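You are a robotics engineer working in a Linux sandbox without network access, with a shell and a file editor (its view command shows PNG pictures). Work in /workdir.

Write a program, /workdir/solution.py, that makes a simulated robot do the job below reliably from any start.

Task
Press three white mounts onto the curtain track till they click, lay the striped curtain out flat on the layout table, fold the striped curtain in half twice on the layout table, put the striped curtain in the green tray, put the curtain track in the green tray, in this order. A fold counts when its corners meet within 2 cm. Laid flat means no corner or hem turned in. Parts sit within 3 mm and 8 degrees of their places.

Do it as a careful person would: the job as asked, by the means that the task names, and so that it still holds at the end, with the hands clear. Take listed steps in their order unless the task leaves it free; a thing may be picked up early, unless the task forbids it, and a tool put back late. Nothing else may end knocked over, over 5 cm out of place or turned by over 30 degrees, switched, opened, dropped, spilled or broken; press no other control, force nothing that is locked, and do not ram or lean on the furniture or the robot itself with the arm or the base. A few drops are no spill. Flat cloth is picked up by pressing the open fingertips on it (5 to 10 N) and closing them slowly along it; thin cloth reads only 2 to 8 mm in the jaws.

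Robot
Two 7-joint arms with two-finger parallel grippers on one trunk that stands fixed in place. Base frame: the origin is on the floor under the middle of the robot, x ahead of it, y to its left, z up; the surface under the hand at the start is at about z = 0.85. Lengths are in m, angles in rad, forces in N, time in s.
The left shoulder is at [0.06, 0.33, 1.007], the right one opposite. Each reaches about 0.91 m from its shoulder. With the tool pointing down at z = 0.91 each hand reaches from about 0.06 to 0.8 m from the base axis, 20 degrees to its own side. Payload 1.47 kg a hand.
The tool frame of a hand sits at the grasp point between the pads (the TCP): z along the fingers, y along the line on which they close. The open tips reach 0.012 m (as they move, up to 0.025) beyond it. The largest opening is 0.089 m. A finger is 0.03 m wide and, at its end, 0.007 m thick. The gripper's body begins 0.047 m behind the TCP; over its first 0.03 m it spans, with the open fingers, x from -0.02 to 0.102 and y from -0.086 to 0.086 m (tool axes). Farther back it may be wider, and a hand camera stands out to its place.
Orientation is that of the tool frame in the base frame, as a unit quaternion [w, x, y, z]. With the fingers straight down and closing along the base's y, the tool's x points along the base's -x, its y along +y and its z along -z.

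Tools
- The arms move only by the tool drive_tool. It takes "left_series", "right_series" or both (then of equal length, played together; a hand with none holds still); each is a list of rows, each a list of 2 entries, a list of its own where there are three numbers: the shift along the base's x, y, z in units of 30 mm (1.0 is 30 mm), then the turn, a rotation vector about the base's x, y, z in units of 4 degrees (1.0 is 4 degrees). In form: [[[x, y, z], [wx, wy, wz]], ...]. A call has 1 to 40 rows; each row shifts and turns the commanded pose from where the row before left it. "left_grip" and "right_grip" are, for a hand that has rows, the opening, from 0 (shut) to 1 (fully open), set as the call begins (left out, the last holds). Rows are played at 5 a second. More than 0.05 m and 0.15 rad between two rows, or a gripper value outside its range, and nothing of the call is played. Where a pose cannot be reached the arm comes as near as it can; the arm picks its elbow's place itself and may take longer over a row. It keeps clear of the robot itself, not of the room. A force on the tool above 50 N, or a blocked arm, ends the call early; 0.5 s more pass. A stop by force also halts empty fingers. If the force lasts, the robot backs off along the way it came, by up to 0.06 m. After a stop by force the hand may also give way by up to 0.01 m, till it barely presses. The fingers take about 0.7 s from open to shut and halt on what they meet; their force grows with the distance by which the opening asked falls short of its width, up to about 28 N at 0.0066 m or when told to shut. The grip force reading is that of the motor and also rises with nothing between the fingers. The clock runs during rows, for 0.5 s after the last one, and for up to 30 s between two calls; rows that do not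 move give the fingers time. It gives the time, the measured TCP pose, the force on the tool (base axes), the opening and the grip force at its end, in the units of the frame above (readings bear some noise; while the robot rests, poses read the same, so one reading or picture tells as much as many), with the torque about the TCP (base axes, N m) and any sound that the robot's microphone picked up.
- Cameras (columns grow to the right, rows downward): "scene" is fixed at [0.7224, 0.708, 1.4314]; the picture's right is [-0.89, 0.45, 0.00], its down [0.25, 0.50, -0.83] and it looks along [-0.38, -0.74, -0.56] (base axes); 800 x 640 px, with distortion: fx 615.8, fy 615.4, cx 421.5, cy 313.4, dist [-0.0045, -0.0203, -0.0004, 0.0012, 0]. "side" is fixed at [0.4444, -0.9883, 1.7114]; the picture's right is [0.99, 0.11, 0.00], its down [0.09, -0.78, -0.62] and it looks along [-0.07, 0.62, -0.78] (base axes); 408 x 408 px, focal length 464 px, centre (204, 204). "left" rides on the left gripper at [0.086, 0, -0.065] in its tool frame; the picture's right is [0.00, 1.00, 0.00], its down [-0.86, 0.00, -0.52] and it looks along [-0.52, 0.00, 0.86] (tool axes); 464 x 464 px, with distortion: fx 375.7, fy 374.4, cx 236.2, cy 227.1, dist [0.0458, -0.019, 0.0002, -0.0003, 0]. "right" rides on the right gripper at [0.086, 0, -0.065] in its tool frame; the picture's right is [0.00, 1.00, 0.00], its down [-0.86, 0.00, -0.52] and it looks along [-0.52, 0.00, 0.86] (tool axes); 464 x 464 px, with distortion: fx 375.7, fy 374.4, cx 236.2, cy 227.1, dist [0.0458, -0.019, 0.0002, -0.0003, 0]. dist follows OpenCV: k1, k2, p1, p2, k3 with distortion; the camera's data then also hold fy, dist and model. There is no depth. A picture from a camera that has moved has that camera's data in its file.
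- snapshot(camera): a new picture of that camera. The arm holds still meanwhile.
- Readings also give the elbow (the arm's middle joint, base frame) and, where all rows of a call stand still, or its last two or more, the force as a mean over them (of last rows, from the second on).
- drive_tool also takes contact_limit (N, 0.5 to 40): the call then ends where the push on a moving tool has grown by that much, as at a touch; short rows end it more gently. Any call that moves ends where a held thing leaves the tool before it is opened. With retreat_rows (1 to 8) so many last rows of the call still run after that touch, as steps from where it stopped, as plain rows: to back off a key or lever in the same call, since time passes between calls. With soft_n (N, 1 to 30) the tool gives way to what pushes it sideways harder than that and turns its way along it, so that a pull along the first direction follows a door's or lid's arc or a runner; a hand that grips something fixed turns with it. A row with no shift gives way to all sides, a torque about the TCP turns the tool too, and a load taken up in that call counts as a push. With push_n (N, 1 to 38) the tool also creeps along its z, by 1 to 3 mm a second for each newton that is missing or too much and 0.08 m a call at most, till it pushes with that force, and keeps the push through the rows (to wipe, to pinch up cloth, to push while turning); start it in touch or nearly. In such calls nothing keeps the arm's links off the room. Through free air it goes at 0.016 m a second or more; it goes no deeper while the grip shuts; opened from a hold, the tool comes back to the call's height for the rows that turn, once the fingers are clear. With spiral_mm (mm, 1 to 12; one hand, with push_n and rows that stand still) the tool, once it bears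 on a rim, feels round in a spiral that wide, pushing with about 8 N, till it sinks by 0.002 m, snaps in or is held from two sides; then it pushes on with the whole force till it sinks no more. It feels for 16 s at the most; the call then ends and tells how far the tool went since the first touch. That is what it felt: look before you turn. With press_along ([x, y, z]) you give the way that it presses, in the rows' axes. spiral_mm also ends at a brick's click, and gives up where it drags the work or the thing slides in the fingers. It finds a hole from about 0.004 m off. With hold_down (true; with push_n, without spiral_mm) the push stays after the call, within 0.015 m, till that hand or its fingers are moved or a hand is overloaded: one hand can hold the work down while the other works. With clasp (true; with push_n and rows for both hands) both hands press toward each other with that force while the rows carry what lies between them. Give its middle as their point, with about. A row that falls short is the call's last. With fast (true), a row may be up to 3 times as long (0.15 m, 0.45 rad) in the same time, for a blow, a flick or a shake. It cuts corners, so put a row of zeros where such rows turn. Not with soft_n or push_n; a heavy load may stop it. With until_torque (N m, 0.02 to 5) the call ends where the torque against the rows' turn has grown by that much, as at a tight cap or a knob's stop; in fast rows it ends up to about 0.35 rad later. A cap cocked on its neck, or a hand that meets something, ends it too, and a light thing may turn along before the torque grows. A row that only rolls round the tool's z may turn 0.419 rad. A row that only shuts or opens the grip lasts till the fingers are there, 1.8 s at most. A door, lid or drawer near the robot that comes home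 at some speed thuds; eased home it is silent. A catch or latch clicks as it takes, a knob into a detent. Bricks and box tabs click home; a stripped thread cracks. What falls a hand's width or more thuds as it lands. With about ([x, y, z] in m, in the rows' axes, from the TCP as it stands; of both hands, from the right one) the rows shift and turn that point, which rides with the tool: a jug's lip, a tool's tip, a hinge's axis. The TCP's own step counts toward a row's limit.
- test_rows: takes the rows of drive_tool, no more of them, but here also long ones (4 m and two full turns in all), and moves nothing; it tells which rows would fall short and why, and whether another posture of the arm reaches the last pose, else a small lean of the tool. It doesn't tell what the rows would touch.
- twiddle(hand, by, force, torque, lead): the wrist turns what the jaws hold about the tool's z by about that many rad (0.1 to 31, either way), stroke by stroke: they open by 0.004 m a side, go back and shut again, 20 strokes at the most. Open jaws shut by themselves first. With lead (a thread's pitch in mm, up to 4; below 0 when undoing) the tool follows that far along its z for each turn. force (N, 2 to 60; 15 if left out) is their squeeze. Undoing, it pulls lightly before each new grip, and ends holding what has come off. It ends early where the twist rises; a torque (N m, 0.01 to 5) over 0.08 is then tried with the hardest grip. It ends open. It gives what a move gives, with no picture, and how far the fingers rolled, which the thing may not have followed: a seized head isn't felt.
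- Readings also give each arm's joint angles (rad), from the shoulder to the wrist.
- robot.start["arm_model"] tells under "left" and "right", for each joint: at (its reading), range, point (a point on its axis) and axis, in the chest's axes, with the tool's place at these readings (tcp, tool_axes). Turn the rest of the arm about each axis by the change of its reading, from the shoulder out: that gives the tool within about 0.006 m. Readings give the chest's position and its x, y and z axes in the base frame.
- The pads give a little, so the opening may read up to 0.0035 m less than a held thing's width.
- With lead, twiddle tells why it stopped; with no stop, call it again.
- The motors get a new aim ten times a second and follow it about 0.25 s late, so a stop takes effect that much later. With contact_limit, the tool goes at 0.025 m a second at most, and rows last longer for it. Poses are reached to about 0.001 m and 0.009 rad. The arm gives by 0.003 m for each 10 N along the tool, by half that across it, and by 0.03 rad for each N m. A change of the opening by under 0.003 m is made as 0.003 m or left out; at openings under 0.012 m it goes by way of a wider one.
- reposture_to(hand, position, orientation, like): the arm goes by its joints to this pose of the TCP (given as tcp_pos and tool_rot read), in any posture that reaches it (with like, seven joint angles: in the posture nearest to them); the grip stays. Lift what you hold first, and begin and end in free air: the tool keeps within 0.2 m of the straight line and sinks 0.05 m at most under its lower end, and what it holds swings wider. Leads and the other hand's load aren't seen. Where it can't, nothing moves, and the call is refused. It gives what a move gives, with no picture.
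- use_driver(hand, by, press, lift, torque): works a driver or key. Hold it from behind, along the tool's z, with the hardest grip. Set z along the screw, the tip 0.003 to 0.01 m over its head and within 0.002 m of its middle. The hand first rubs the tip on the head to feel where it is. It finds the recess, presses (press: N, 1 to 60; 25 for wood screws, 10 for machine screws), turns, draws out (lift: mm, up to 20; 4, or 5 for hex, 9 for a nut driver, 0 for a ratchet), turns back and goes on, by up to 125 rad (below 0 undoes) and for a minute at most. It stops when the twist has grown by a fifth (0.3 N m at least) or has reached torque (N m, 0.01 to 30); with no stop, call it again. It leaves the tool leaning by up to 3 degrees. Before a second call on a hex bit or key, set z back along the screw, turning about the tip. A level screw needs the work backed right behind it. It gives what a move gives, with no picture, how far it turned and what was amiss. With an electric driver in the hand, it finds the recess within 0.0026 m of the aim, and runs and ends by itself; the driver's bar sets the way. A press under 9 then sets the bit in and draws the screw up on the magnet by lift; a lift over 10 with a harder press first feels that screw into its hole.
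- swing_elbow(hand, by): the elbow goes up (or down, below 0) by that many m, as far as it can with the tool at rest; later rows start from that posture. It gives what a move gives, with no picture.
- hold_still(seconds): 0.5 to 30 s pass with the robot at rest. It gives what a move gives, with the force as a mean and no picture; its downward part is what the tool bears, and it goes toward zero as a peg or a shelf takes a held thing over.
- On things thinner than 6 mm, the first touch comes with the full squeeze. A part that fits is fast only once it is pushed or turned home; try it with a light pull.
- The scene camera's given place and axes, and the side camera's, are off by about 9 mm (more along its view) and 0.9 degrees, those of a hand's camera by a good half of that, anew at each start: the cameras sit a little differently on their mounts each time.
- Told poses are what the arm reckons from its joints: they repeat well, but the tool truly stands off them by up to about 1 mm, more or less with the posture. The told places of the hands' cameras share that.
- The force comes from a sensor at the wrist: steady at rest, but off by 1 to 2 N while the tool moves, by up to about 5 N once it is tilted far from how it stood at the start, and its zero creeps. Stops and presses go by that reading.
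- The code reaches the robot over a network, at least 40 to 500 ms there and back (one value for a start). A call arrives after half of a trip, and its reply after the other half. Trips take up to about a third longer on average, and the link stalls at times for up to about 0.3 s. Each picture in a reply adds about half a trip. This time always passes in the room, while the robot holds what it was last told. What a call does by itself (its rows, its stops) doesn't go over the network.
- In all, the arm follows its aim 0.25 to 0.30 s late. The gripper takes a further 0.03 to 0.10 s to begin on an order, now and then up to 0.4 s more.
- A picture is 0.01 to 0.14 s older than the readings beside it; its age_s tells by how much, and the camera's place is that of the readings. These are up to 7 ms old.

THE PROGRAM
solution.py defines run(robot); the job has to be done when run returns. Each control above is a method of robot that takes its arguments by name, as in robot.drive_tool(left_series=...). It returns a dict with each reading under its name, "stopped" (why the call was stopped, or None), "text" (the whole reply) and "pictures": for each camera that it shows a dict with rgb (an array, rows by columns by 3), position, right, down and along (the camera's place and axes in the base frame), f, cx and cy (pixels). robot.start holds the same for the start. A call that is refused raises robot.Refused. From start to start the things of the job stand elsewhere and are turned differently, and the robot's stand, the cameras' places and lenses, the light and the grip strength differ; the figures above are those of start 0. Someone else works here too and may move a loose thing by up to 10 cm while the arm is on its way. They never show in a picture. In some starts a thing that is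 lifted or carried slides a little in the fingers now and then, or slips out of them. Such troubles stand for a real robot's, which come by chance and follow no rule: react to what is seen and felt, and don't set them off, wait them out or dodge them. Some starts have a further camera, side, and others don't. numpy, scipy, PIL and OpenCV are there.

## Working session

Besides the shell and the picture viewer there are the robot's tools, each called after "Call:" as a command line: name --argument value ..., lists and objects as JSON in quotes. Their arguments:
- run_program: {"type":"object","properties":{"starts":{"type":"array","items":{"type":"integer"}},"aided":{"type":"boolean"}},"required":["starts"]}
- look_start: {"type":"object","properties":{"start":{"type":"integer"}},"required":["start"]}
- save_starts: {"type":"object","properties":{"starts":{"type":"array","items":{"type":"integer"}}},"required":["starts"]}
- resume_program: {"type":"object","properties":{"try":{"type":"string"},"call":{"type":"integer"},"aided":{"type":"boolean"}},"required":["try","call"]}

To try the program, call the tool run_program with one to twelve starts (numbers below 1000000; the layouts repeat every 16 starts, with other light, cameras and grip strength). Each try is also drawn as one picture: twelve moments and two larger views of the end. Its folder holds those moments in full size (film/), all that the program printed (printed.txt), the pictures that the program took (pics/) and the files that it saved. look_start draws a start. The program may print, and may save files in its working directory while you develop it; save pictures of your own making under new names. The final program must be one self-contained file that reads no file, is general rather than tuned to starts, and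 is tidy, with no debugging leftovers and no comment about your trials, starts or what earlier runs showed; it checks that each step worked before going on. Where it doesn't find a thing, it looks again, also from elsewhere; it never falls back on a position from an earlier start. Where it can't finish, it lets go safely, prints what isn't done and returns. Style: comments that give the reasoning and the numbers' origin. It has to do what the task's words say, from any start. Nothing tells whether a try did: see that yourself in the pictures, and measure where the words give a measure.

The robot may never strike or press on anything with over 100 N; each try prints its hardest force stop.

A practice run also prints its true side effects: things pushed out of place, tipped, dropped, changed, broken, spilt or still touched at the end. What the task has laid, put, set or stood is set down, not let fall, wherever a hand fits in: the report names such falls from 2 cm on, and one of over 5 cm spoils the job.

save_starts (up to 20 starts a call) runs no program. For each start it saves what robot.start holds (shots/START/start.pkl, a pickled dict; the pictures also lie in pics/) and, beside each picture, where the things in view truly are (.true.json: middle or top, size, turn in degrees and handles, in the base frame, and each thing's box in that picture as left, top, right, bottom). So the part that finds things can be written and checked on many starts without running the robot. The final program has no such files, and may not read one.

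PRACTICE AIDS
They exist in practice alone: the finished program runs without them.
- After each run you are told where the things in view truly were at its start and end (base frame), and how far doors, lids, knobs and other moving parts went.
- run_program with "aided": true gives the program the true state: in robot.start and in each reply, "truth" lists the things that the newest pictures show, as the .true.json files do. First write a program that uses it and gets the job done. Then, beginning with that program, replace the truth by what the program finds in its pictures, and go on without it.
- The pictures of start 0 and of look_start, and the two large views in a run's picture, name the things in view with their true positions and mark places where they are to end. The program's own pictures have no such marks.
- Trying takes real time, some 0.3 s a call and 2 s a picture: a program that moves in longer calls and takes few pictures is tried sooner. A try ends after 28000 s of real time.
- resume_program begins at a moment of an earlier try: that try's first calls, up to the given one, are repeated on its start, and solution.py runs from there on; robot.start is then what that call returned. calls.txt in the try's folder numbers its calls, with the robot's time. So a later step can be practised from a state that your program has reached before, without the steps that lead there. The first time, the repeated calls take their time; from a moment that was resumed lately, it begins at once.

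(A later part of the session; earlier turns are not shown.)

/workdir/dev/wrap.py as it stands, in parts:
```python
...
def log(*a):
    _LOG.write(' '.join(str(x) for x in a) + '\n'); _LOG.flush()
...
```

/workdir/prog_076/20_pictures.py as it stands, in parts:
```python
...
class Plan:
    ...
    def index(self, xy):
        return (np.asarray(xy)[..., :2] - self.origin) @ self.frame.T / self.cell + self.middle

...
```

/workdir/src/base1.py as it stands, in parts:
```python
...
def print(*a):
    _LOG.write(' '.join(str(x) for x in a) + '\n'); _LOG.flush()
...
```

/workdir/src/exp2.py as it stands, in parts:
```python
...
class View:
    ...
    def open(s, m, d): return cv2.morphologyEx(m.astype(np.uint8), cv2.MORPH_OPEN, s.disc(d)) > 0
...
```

```bash
cd /workdir/dev; cat > w6.py <<'EOF'
import re,ast,sys,numpy as np
np.set_printoptions(legacy='1.25')
for run in sys.argv[2:]:
  on=False; n=0; print(run)
  for l in open(f'/workdir/runs/{run}/log.txt'):
    if l.startswith('GAPS F1'): on=True
    if l.startswith('GAPS F2') or n>=int(sys.argv[1]): break
    if not on: continue
    if l.startswith('['): cur=' '.join('%s%s F%d w%.1f'%(h,str([round(x*1000) for x in ast.literal_eval(p)]).replace(' ',''),ast.literal_eval(F)[2],float(w)*1000) for h,p,F,w in re.findall(r'\| ([lr]) (\[[^\]]*\]) F(\[[^\]]*\]) w([\d.]+)',l))
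    if l.startswith('   T curtain') and cur:
        c=(np.array(ast.literal_eval(l[l.index('[['):l.index(']]')+2]))*1000).round().astype(int)[[1,0,3,2]]
        print(cur,'| x',c[:,0].tolist(),'y',c[:,1].tolist(),l.split('top')[1].split()[0]); cur=''; n+=1
EOF
python3 w6.py 16 080_start65 080_start49; python3 w6.py 9 080_start63 076_start45 076_start61 076_start62 076_start36
```

```text
080_start65
l[462,-1,946] F0 w52.6 r[291,0,945] F0 w53.8 | x [275, 277, 275, 274] y [165, 165, -169, -166] 0.861
l[463,1,879] F0 w52.6 r[291,1,879] F0 w53.8 | x [275, 277, 275, 274] y [165, 166, -169, -166] 0.858
l[463,0,874] F2 w52.6 r[291,2,874] F3 w53.8 | x [275, 277, 275, 274] y [165, 165, -169, -166] 0.858
l[464,0,875] F8 w41.3 r[292,3,876] F6 w41.7 | x [275, 277, 274, 273] y [160, 161, -162, -158] 0.865
l[464,-1,876] F8 w29.6 r[292,2,877] F6 w29.6 | x [275, 277, 274, 273] y [154, 154, -157, -153] 0.869
l[464,-1,876] F8 w19.9 r[292,2,877] F8 w20.3 | x [274, 276, 274, 274] y [149, 150, -152, -148] 0.872
l[463,0,882] F0 w19.5 r[291,1,883] F0 w19.5 | x [274, 276, 275, 275] y [149, 150, -153, -149] 0.875
l[463,0,882] F2 w2.7 r[291,1,883] F0 w2.0 | x [281, 283, 285, 282] y [146, 148, -153, -147] 0.878
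l[463,1,889] F0 w2.7 r[291,1,892] F0 w2.0 | x [281, 283, 285, 282] y [146, 148, -153, -146] 0.885
l[463,-1,881] F3 w2.7 r[292,1,880] F4 w2.0 | x [281, 283, 285, 282] y [146, 148, -154, -147] 0.878
l[463,-1,881] F6 w2.7 r[291,1,879] F5 w2.0 | x [281, 283, 285, 282] y [146, 148, -154, -147] 0.878
l[462,0,877] F0 w17.9 r[290,0,878] F1 w17.9 | x [282, 284, 282, 280] y [149, 150, -155, -150] 0.879
l[463,-1,876] F3 w35.9 r[290,1,876] F3 w35.9 | x [283, 285, 282, 282] y [151, 152, -155, -154] 0.882
l[462,0,874] F2 w53.0 r[290,1,874] F2 w53.8 | x [281, 284, 277, 278] y [153, 155, -155, -155] 0.877
l[464,-2,945] F0 w29.6 r[292,0,945] F0 w33.5 | x [281, 284, 277, 278] y [153, 155, -155, -155] 0.877
l[464,-2,880] F0 w29.6 r[291,1,879] F0 w33.5 | x [281, 284, 277, 278] y [153, 155, -155, -155] 0.877
080_start49
l[462,0,946] F0 w56.0 r[290,-2,945] F0 w54.8 | x [271, 273, 274, 273] y [164, 165, -170, -167] 0.86
l[462,-1,879] F0 w56.0 r[290,-2,879] F0 w54.8 | x [271, 273, 274, 273] y [164, 165, -170, -167] 0.858
l[462,-1,874] F2 w56.0 r[290,-2,874] F1 w54.8 | x [271, 273, 274, 273] y [164, 165, -170, -167] 0.858
l[463,-2,875] F8 w41.6 r[291,-1,876] F8 w41.6 | x [273, 275, 273, 272] y [159, 160, -162, -160] 0.866
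l[463,-2,876] F6 w32.0 r[292,0,877] F8 w29.6 | x [273, 274, 273, 272] y [153, 154, -157, -154] 0.868
l[462,-2,877] F7 w19.2 r[291,-1,877] F7 w20.4 | x [273, 274, 275, 274] y [148, 149, -152, -150] 0.87
l[462,-1,883] F0 w18.4 r[289,-2,883] F0 w19.6 | x [273, 275, 275, 274] y [148, 150, -152, -150] 0.876
l[462,-1,883] F0 w2.7 r[290,-2,884] F0 w8.4 | x [284, 285, 278, 275] y [151, 152, -148, -143] 0.878
l[462,-1,890] F0 w2.7 r[289,-2,891] F0 w8.4 | x [284, 285, 278, 275] y [149, 151, -147, -142] 0.886
l[462,-1,881] F5 w2.7 r[290,-2,880] F3 w8.8 | x [284, 285, 278, 275] y [149, 151, -147, -142] 0.878
l[462,-1,881] F6 w2.7 r[290,-2,879] F5 w8.8 | x [284, 285, 278, 275] y [149, 151, -147, -142] 0.878
l[462,0,877] F0 w18.0 r[290,-3,877] F1 w18.8 | x [284, 285, 279, 276] y [150, 151, -149, -144] 0.879
l[462,-1,876] F2 w36.9 r[290,-3,876] F3 w36.9 | x [283, 284, 279, 276] y [152, 153, -158, -153] 0.878
l[462,0,874] F1 w56.0 r[290,-2,874] F1 w54.8 | x [282, 283, 278, 275] y [157, 158, -163, -158] 0.874
l[465,-4,946] F0 w30.4 r[294,-1,946] F0 w41.3 | x [282, 283, 278, 275] y [158, 160, -162, -158] 0.874
l[466,-3,878] F0 w30.4 r[294,-1,879] F0 w41.3 | x [282, 283, 278, 275] y [158, 160, -162, -158] 0.874
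080_start63
l[462,2,945] F0 w66.9 r[290,-1,945] F0 w69.9 | x [274, 274, 277, 274] y [162, 167, -168, -169] 0.861
l[462,0,879] F0 w66.9 r[290,0,879] F0 w69.9 | x [274, 274, 277, 274] y [162, 167, -168, -169] 0.86
l[462,1,873] F0 w66.9 r[290,0,873] F0 w69.9 | x [274, 274, 277, 274] y [162, 167, -168, -169] 0.86
l[462,0,874] F6 w52.8 r[291,1,874] F7 w54.7 | x [275, 274, 276, 273] y [158, 163, -164, -163] 0.86
l[463,0,876] F8 w38.4 r[292,1,876] F6 w39.1 | x [275, 275, 276, 274] y [152, 157, -156, -156] 0.872
l[463,0,877] F7 w26.4 r[291,1,877] F6 w24.9 | x [275, 275, 275, 273] y [144, 150, -150, -149] 0.876
l[462,1,886] F0 w26.0 r[290,0,888] F0 w27.2 | x [274, 273, 275, 273] y [143, 149, -150, -149] 0.877
l[462,1,886] F1 w2.9 r[290,0,888] F0 w2.1 | x [274, 274, 274, 271] y [142, 148, -144, -141] 0.88
l[461,1,895] F0 w2.9 r[290,0,896] F0 w2.1 | x [275, 274, 275, 271] y [142, 147, -144, -141] 0.887
076_start45
l[460,0,945] F0 w46.8 r[284,0,946] F0 w45.6 | x [273, 276, 273, 272] y [163, 167, -168, -167] 0.861
l[460,0,880] F0 w46.8 r[284,-1,879] F0 w45.6 | x [273, 276, 273, 272] y [163, 167, -168, -167] 0.86
l[460,0,875] F2 w46.8 r[284,0,875] F4 w45.6 | x [273, 276, 273, 272] y [163, 167, -167, -167] 0.859
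l[462,5,876] F6 w33.2 r[286,6,876] F7 w33.6 | x [274, 277, 271, 271] y [162, 166, -155, -155] 0.867
l[461,11,876] F7 w23.1 r[287,10,877] F8 w21.6 | x [274, 277, 272, 272] y [161, 165, -144, -144] 0.87
l[461,18,877] F7 w10.7 r[288,17,877] F7 w12.0 | x [275, 278, 277, 277] y [163, 167, -136, -136] 0.87
l[461,24,876] F7 w4.4 r[289,21,876] F7 w4.0 | x [274, 277, 280, 280] y [164, 169, -129, -129] 0.871
l[460,27,880] F0 w4.4 r[287,21,881] F0 w4.0 | x [271, 275, 280, 281] y [165, 170, -132, -131] 0.873
l[154,206,1053] F0 w4.0 r[155,33,1053] F0 w4.0 | x [149, 152, 154, 156] y [17, 20, 20, 16] 1.041
076_start61
l[463,-1,945] F0 w58.0 r[288,-4,945] F0 w49.9 | x [274, 279, 277, 275] y [162, 164, -169, -171] 0.862
l[465,0,880] F0 w58.0 r[287,-4,878] F0 w49.9 | x [274, 279, 277, 275] y [162, 164, -169, -171] 0.861
l[465,0,876] F1 w58.0 r[287,-3,875] F3 w49.9 | x [274, 279, 277, 274] y [162, 164, -169, -171] 0.861
l[464,7,875] F3 w41.8 r[289,4,876] F8 w36.0 | x [273, 277, 272, 269] y [160, 162, -155, -156] 0.864
l[465,13,876] F5 w28.5 r[290,9,877] F7 w23.6 | x [274, 278, 273, 271] y [160, 162, -144, -145] 0.871
l[464,20,876] F6 w13.9 r[291,15,877] F7 w11.5 | x [274, 278, 278, 275] y [160, 162, -137, -138] 0.871
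l[464,28,876] F7 w4.7 r[292,20,877] F5 w4.3 | x [274, 278, 284, 281] y [160, 162, -132, -132] 0.873
l[464,30,880] F1 w4.7 r[291,20,881] F0 w4.0 | x [274, 278, 285, 282] y [160, 162, -132, -133] 0.875
l[154,205,1054] F0 w2.8 r[155,34,1054] F0 w4.0 | x [152, 160, 160, 163] y [28, 23, 24, 21] 1.042
076_start62
l[510,0,945] F0 w58.0 r[334,-1,946] F0 w45.6 | x [321, 325, 322, 322] y [162, 167, -165, -170] 0.86
l[511,-1,879] F0 w58.0 r[334,-2,878] F0 w45.6 | x [321, 325, 322, 322] y [162, 167, -165, -170] 0.859
l[510,-1,874] F1 w58.0 r[334,-1,875] F5 w45.6 | x [321, 325, 322, 322] y [162, 167, -165, -170] 0.859
l[511,6,876] F7 w41.6 r[335,4,876] F8 w33.6 | x [321, 325, 324, 324] y [159, 164, -153, -158] 0.869
l[510,12,877] F8 w28.3 r[336,9,877] F7 w21.6 | x [323, 327, 325, 325] y [160, 165, -142, -147] 0.874
l[510,20,877] F8 w13.2 r[337,16,877] F7 w12.0 | x [322, 326, 332, 332] y [161, 166, -136, -140] 0.878
l[510,29,877] F7 w4.0 r[338,21,877] F7 w2.7 | x [322, 326, 339, 338] y [162, 167, -130, -132] 0.878
l[509,32,880] F0 w4.0 r[336,21,881] F0 w2.3 | x [321, 326, 340, 338] y [164, 169, -129, -130] 0.88
l[510,28,879] F0 w4.0 r[338,20,879] F0 w2.3 | x [322, 326, 340, 338] y [163, 169, -130, -131] 0.88
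076_start36
l[461,0,945] F0 w47.1 r[285,-3,946] F0 w46.0 | x [274, 275, 274, 272] y [164, 168, -166, -166] 0.86
l[462,0,879] F0 w47.1 r[284,-2,879] F0 w46.0 | x [274, 275, 274, 272] y [164, 168, -166, -166] 0.858
l[461,0,875] F1 w47.1 r[284,-2,875] F3 w46.4 | x [274, 275, 274, 272] y [164, 168, -166, -166] 0.858
l[461,4,876] F6 w34.0 r[287,3,876] F8 w34.4 | x [274, 275, 274, 272] y [162, 165, -155, -154] 0.867
l[462,12,876] F7 w21.7 r[288,9,876] F8 w22.0 | x [275, 276, 276, 274] y [161, 164, -142, -141] 0.869
l[462,18,876] F7 w12.0 r[288,14,876] F7 w10.8 | x [275, 276, 277, 275] y [161, 165, -132, -131] 0.871
l[461,24,876] F6 w3.6 r[289,21,876] F6 w2.5 | x [276, 277, 279, 275] y [164, 167, -123, -120] 0.87
l[460,25,880] F0 w3.6 r[288,20,880] F0 w2.5 | x [275, 277, 279, 276] y [167, 170, -126, -123] 0.872
l[461,24,879] F0 w3.6 r[290,20,880] F0 w2.5 | x [275, 277, 279, 275] y [166, 170, -126, -123] 0.871
```

```bash
cd /workdir; ls; wc -l prog/*.py; cat prog/10_base.py prog/20_pictures.py
```

```text
dev
mont.py
pics
prog
prog_058
prog_060
prog_063
prog_064
prog_066
prog_067
prog_069
prog_074
prog_076
runs
shots
solution.py
src
start0
summ.py
tools.py
view
  154 prog/10_base.py
  190 prog/20_pictures.py
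  253 prog/30_parts.py
  194 prog/40_cloth.py
  165 prog/50_arms.py
  390 prog/60_track.py
  469 prog/70_curtain.py
   30 prog/80_run.py
 1845 total
"""Fit three mounts to a curtain track, lay out and fold a curtain, and put both in the tray.

All looking is done with the two hand cameras, which are first calibrated on the grain of the
table. Every step is a loop of look, act, look again, so whatever slips or is moved is simply
found anew. Sizes of things were measured in the pictures; those of the robot are from its data.
"""
import math
from dataclasses import dataclass, replace
from itertools import permutations, product

import cv2
import numpy as np
from scipy.optimize import least_squares
from scipy.spatial.transform import Rotation

PI = math.pi
HANDS = ('left', 'right')
SIDE = {'left': 1, 'right': -1}
OTHER = {'left': 'right', 'right': 'left'}
SHOULDER = {'left': np.array([0.06, 0.33, 1.007]), 'right': np.array([0.06, -0.33, 1.007])}
OPEN = 0.089                        # widest opening of the jaws
TIP = 0.025                         # fingertips beyond the TCP with the jaws nearly shut
FINGER = 0.03                       # width of a finger
TABLE = 0.85

MOUNT_HEIGHT, MOUNT_HEAD, MOUNT_NECK = 0.022, 0.026, 0.017
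ON_SIDE = 1.27                      # tilt of a mount that rests on the rims of head and foot
TRACK_LENGTH, TRACK_WIDTH, TRACK_TOP = 0.312, 0.018, TABLE + 0.012
STUD_PITCH, STUD_HEIGHT, STUD_WIDTH = 0.115, 0.008, 0.0055
CLOTH_LONG, CLOTH_SHORT = 0.40, 0.32    # the white tape runs along a long edge
STRIPE_PITCH = 0.0373                   # ten stripes, set evenly about the middle
TRAY_SIZE, TRAY_RIM, TRAY_FLOOR = (0.37, 0.28), TABLE + 0.035, TABLE + 0.004


class GiveUp(Exception):
    """A step could not be done, even after trying again."""


# ---------------------------------------------------------------------------------- geometry

def wrap(angle):
    return (angle + PI) % (2 * PI) - PI


def unit(angle):
    return np.array([math.cos(angle), math.sin(angle)])


def heading(v):
    return math.atan2(v[1], v[0])


def norm(v):
    return np.linalg.norm(v, axis=-1)


def normal(v):
    """The level vector turned a quarter turn to the left."""
    return np.array([-v[1], v[0]])


def grid(xs, ys):
    return [np.array([x, y]) for x in xs for y in ys]


def at_height(xy, z):
    xy = np.asarray(xy, float)[..., :2]
    return np.concatenate([xy, np.full(xy.shape[:-1] + (1,), z)], -1)


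@dataclass
class Pose:
    """A tool pose. At yaw 0 the fingers point down and the camera is on the robot's side; the
    tool is then tilted so that the fingers point along `lean`, whose length is the angle."""
    p: np.ndarray
    yaw: float
    lean: np.ndarray = (0.0, 0.0)

    def __post_init__(self):
        self.p, self.lean = np.array(self.p, float), np.array(self.lean, float)

    def axes(self):
        tilt = Rotation.from_rotvec([self.lean[1], -self.lean[0], 0])
        return (tilt * Rotation.from_rotvec([0, 0, self.yaw])).as_matrix() @ np.diag([-1., 1., -1.])

    def toward(self, other, t):
        return Pose(self.p + t * (other.p - self.p), self.yaw + t * (other.yaw - self.yaw),
                    self.lean + t * (other.lean - self.lean))

    def at(self, p):
        return replace(self, p=p)

    def z(self, z):
        return self.at(at_height(self.p, z))

    def shifted(self, xy):
        return self.at(self.p + at_height(xy, 0))

    def up(self, dz):
        return self.z(self.p[2] + dz)

    def drawn_back(self, distance):
        """Moved back along the fingers."""
        return self.at(self.p - distance * self.axes()[:, 2])


def azimuth(hand, p):
    return heading(np.asarray(p)[:2] - SHOULDER[hand][:2])


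def legal(hand, pose):
    """The same pose with its yaw in the one turn that the last joint allows. That turn begins
    at the arm's azimuth; crossing its end would swing the elbow down onto the table."""
    start = azimuth(hand, pose.p)
    return replace(pose, yaw=start + SIDE[hand] * ((SIDE[hand] * (pose.yaw - start)) % (2 * PI)))


def yaw_room(hand, pose):
    """How far the last joint is from its limit, in rad."""
    return abs(wrap(pose.yaw - azimuth(hand, pose.p)))


def reach_room(hand, pose):
    """Reach to spare, in m. By the arm model the wrist centre lies 0.247 behind the TCP and
    0.076 toward the shoulder, and gets at most 0.649 from the shoulder."""
    along = pose.axes()[:, 2]
    wrist = pose.p - 0.247 * along - SHOULDER[hand]
    outward = wrist - along * (wrist @ along)
    return 0.649 - norm(wrist - 0.076 * outward / norm(outward))


def pitched(point, yaw, pitch, depth):
    """The pose, tilted about the closing line, that has `point` that deep beyond the TCP."""
    return Pose(point, yaw, pitch * unit(yaw)).drawn_back(depth)


def tilted(pose, lean):
    """The pose given that lean about its fingertips."""
    return replace(pose.drawn_back(-TIP), lean=lean).drawn_back(TIP)


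def within_reach(hand, pose):
    """The pose with its fingers pointing just so far outward that the arm gets there."""
    for slant in np.arange(0, 0.6, 0.05):
        reaching = tilted(pose, slant * unit(azimuth(hand, pose.p)))
        if reach_room(hand, reaching) > 0.012:
            break
    return reaching


def feasible(hand, *poses):
    return all(reach_room(hand, p) > 0.008 and yaw_room(hand, p) > 0.45 for p in poses)


# ---------------------------------------------------------------------------------- pictures

class Picture:
    """A hand camera's picture, with its geometry and its colours relative to the table's wood.

    Colour is kept as log(R/G) and log(G/B): these hardly change in shadow, and taking off the
    wood's own values removes the camera's colour cast.
    """

    def __init__(self, data, tool, opening, error=np.zeros(6)):
        self.told = np.array(data['position'], float), np.array(
            [data['right'], data['down'], data['along']], float).T
        self.lens = np.array([[data['f'], 0, data['cx']],
                              [0, data.get('fy', data['f']), data['cy']], [0, 0, 1]], float)
        self.dist = np.array(data.get('dist', [0] * 5), float)
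        self.tool, self.opening = tool, opening
        self.correct(error)
        rgb = cv2.GaussianBlur(np.asarray(data['rgb'], np.float32), (0, 0), 0.7) + 4
        self.light = np.log(rgb.mean(2))
        red, yellow = np.log(rgb[..., 0] / rgb[..., 1]), np.log(rgb[..., 1] / rgb[..., 2])
        # Wood reads about (0.22, 0.35) and fills most of any view; home in on its own value.
        wood = np.array([0.22, 0.35])
        for spread in (0.2, 0.12, 0.08):
            near = (abs(red - wood[0]) < spread) & (abs(yellow - wood[1]) < 1.4 * spread)
            if near.any():
                wood = np.median(red[near]), np.median(yellow[near])
        self.red, self.yellow = red - np.float32(wood[0]), yellow - np.float32(wood[1])
        self.light -= np.median(self.light[near] if near.any() else self.light)

    def correct(self, error):
        """Apply the camera's mounting error: a shift and a turn in its own axes."""
        position, axes = self.told
        self.position = position + axes @ error[:3]
        self.axes = axes @ Rotation.from_rotvec(error[3:]).as_matrix()

    def pixel(self, points):
        q = (np.asarray(points, float) - self.position) @ self.axes
        depth = np.maximum(q[..., 2], 1e-3)
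        x, y = q[..., 0] / depth, q[..., 1] / depth
        k1, k2, p1, p2, k3 = self.dist
        r2 = np.minimum(x * x + y * y, 1.5)     # the lens model only holds inside the picture
        gain = 1 + r2 * (k1 + r2 * (k2 + r2 * k3))
        u = x * gain + 2 * p1 * x * y + p2 * (r2 + 2 * x * x)
        v = y * gain + p1 * (r2 + 2 * y * y) + 2 * p2 * x * y
        return np.stack([u, v], -1) * np.diag(self.lens)[:2] + self.lens[:2, 2]

    def point(self, pixels, z):
        """Where the rays of these pixels (n by 2) meet the level z."""
        flat = cv2.undistortPoints(np.asarray(pixels, float)[:, None], self.lens, self.dist)[:, 0]
        rays = at_height(flat, 1.0) @ self.axes.T
        return (self.position + rays * (z - self.position[2]) / rays[:, 2:])[:, :2]

    def clear(self):
        """1 where the view is not hidden by the hand's own fingers and their links."""
        mask = np.ones(self.light.shape, np.uint8)
        half, tip = self.opening / 2, TIP + 0.001 - 1.64 * self.opening ** 2
        for side in (-1, 1):
            hull = [[x, side * y, z] for x in (-0.016, 0.016) for y, z in (
                (half - 0.001, tip), (half + 0.009, tip), (half - 0.001, -0.05),
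                (half + 0.018, tip - 0.03), (half + 0.045, -0.05))]
            outline = self.pixel(self.tool.p + np.array(hull) @ self.tool.axes().T)
            cv2.fillConvexPoly(mask, cv2.convexHull(outline.round().astype(np.int32)), 0)
        return mask


class Plan:
    """Pictures redrawn from straight above on the level z, in a grid that is turned by `turn`
    about `origin`. Each cell comes from the picture that sees it most steeply."""

    def __init__(self, pictures, z, cell, origin, half_size, turn=0.0):
        self.cell, self.origin = cell, np.asarray(origin, float)[:2]
        self.frame = np.array([unit(turn), normal(unit(turn))])
        self.middle = np.round(np.broadcast_to(half_size, 2) / cell).astype(int)
        shape = tuple(2 * self.middle + 1)
        self.xy = self.place(np.stack(np.indices(shape), -1))
        self.light, self.red, self.yellow = np.zeros((3,) + shape, np.float32)
        best = np.full(shape, np.inf)
        for picture in pictures:
            uv = picture.pixel(at_height(self.xy, z)).astype(np.float32)
            warp = lambda image: cv2.remap(image, uv[..., 0], uv[..., 1], cv2.INTER_LINEAR)
            off = norm(self.xy - picture.position[:2])
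            use = (warp(picture.clear().astype(np.float32)) > 0.99) & (off < best)
            best[use] = off[use]
            for name in ('light', 'red', 'yellow'):
                getattr(self, name)[use] = warp(getattr(picture, name))[use]
        self.seen = np.isfinite(best)
        # White, grey and black read about (-0.17, -0.27): `pale` is 1 there and 0 on wood.
        self.pale = -(self.red + self.yellow) / 0.44
        self.wood = self.seen & (abs(self.red) < 0.11) & (abs(self.pale) < 0.55) \
            & (self.light > -1.1)
        self.grey = np.clip((self.pale - 0.3) / 0.4, 0, 1) * self.seen \
            * (self.pale < 2) * (self.red > -0.42) * (self.red < 0.05)

    def place(self, index):
        return self.origin + (np.asarray(index) - self.middle) * self.cell @ self.frame

    def index(self, xy):
        return (np.asarray(xy)[..., :2] - self.origin) @ self.frame.T / self.cell + self.middle

    def sample(self, image, xy):
        index = self.index(xy).astype(np.float32)
        rows = index.reshape(-1, index.shape[-2] if index.ndim > 1 else 1, 2)
        values = cv2.remap(image.astype(np.float32), rows[..., 1], rows[..., 0], cv2.INTER_LINEAR)
        return values.reshape(index.shape[:-1])

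    def morph(self, mask, operation, diameter):
        size = int(round(diameter / self.cell)) | 1
        disc = cv2.getStructuringElement(cv2.MORPH_ELLIPSE, (size, size))
        return cv2.morphologyEx(mask.astype(np.uint8), operation, disc) > 0

    def opened(self, mask, diameter):
        return self.morph(mask, cv2.MORPH_OPEN, diameter)

    def closed(self, mask, diameter):
        return self.morph(mask, cv2.MORPH_CLOSE, diameter)

    def distance(self, mask):
        """Distance from each cell to the mask, in m."""
        return cv2.distanceTransform((~mask).astype(np.uint8), cv2.DIST_L2, 5) * self.cell

    def blurred(self, image, sigma):
        return cv2.GaussianBlur(image.astype(np.float32), (0, 0), sigma / self.cell)


def peak(scores):
    """The index of the highest score, to a fraction of a cell, and that score."""
    top = np.unravel_index(scores.argmax(), scores.shape)
    index = np.array(top, float)
    for axis, i in enumerate(top):
        if 0 < i < scores.shape[axis] - 1:
            low, mid, high = (scores[top[:axis] + (i + k,) + top[axis + 1:]] for k in (-1, 0, 1))
            index[axis] += 0.5 * (low - high) / min(low - 2 * mid + high, -1e-9)
    return index, scores[top]


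def largest(mask):
    count, labels, stats, _ = cv2.connectedComponentsWithStats(mask.astype(np.uint8))
    return labels == 1 + np.argmax(stats[1:, cv2.CC_STAT_AREA]) if count > 1 else mask


def match_grain(pictures, search):
    """Spots of the table's grain seen in two pictures: (i, j, pixels in i, pixels in j)."""
    half, plans = 16, []       # patches of 33 mm hold a knot or two
    for picture in pictures:
        plan = Plan([picture], TABLE, 0.001, (0.52, 0.05), (0.33, 0.5))
        grain = plan.blurred(plan.light, 0.001) - plan.blurred(plan.light, 0.004)
        flat = plan.distance(plan.opened(~plan.wood, 0.005)) > 0.022
        plans.append((grain, flat))
    reach, matches = half + search, []
    inner = np.zeros_like(flat)
    inner[reach:-reach, reach:-reach] = True
    for i, (grain, flat) in enumerate(plans):
        for j, (other, other_flat) in enumerate(plans[:i]):
            spots = cv2.goodFeaturesToTrack(grain, 40, 0.01, 15, blockSize=7,
                                            mask=(flat & other_flat & inner).astype(np.uint8))
            pairs = []
            for col, row in [] if spots is None else spots[:, 0].astype(int):
                cut = lambda image, n: image[row - n:row + n + 1, col - n:col + n + 1]
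                shift, score = peak(cv2.matchTemplate(cut(other, reach), cut(grain, half),
                                                      cv2.TM_CCOEFF_NORMED))
                if score > 0.7 and abs(shift - search).max() < search:
                    pairs.append([[row, col], [row, col] + shift - search])
            if len(pairs) > 2:
                spots = at_height(plan.place(pairs), TABLE)
                matches.append((i, j, pictures[i].pixel(spots[:, 0]),
                                pictures[j].pixel(spots[:, 1])))
    return matches


def camera_errors(shots):
    """Mounting errors of the hand cameras that make all (hand, picture) agree about the table."""
    pictures = [picture for _, picture in shots]
    spread = np.tile([0.005] * 3 + [0.009] * 3, 2)      # as the robot's data give it

    def misfit(errors):
        for hand, picture in shots:
            picture.correct(errors.reshape(2, 6)[HANDS.index(hand)])
        gaps = [(pictures[i].point(a, TABLE) - pictures[j].point(b, TABLE)).ravel() / 0.0005
                for i, j, a, b in matches]
        return np.concatenate(gaps + [errors / spread])

    errors = np.zeros(12)
    for search in (28, 5):                              # mm: first wide, then fine
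        matches = match_grain(pictures, search)
        for loss in ('soft_l1', 'cauchy'):
            errors = least_squares(misfit, errors, loss=loss, x_scale=spread).x
        misfit(errors)
    return dict(zip(HANDS, errors.reshape(2, 6)))
```

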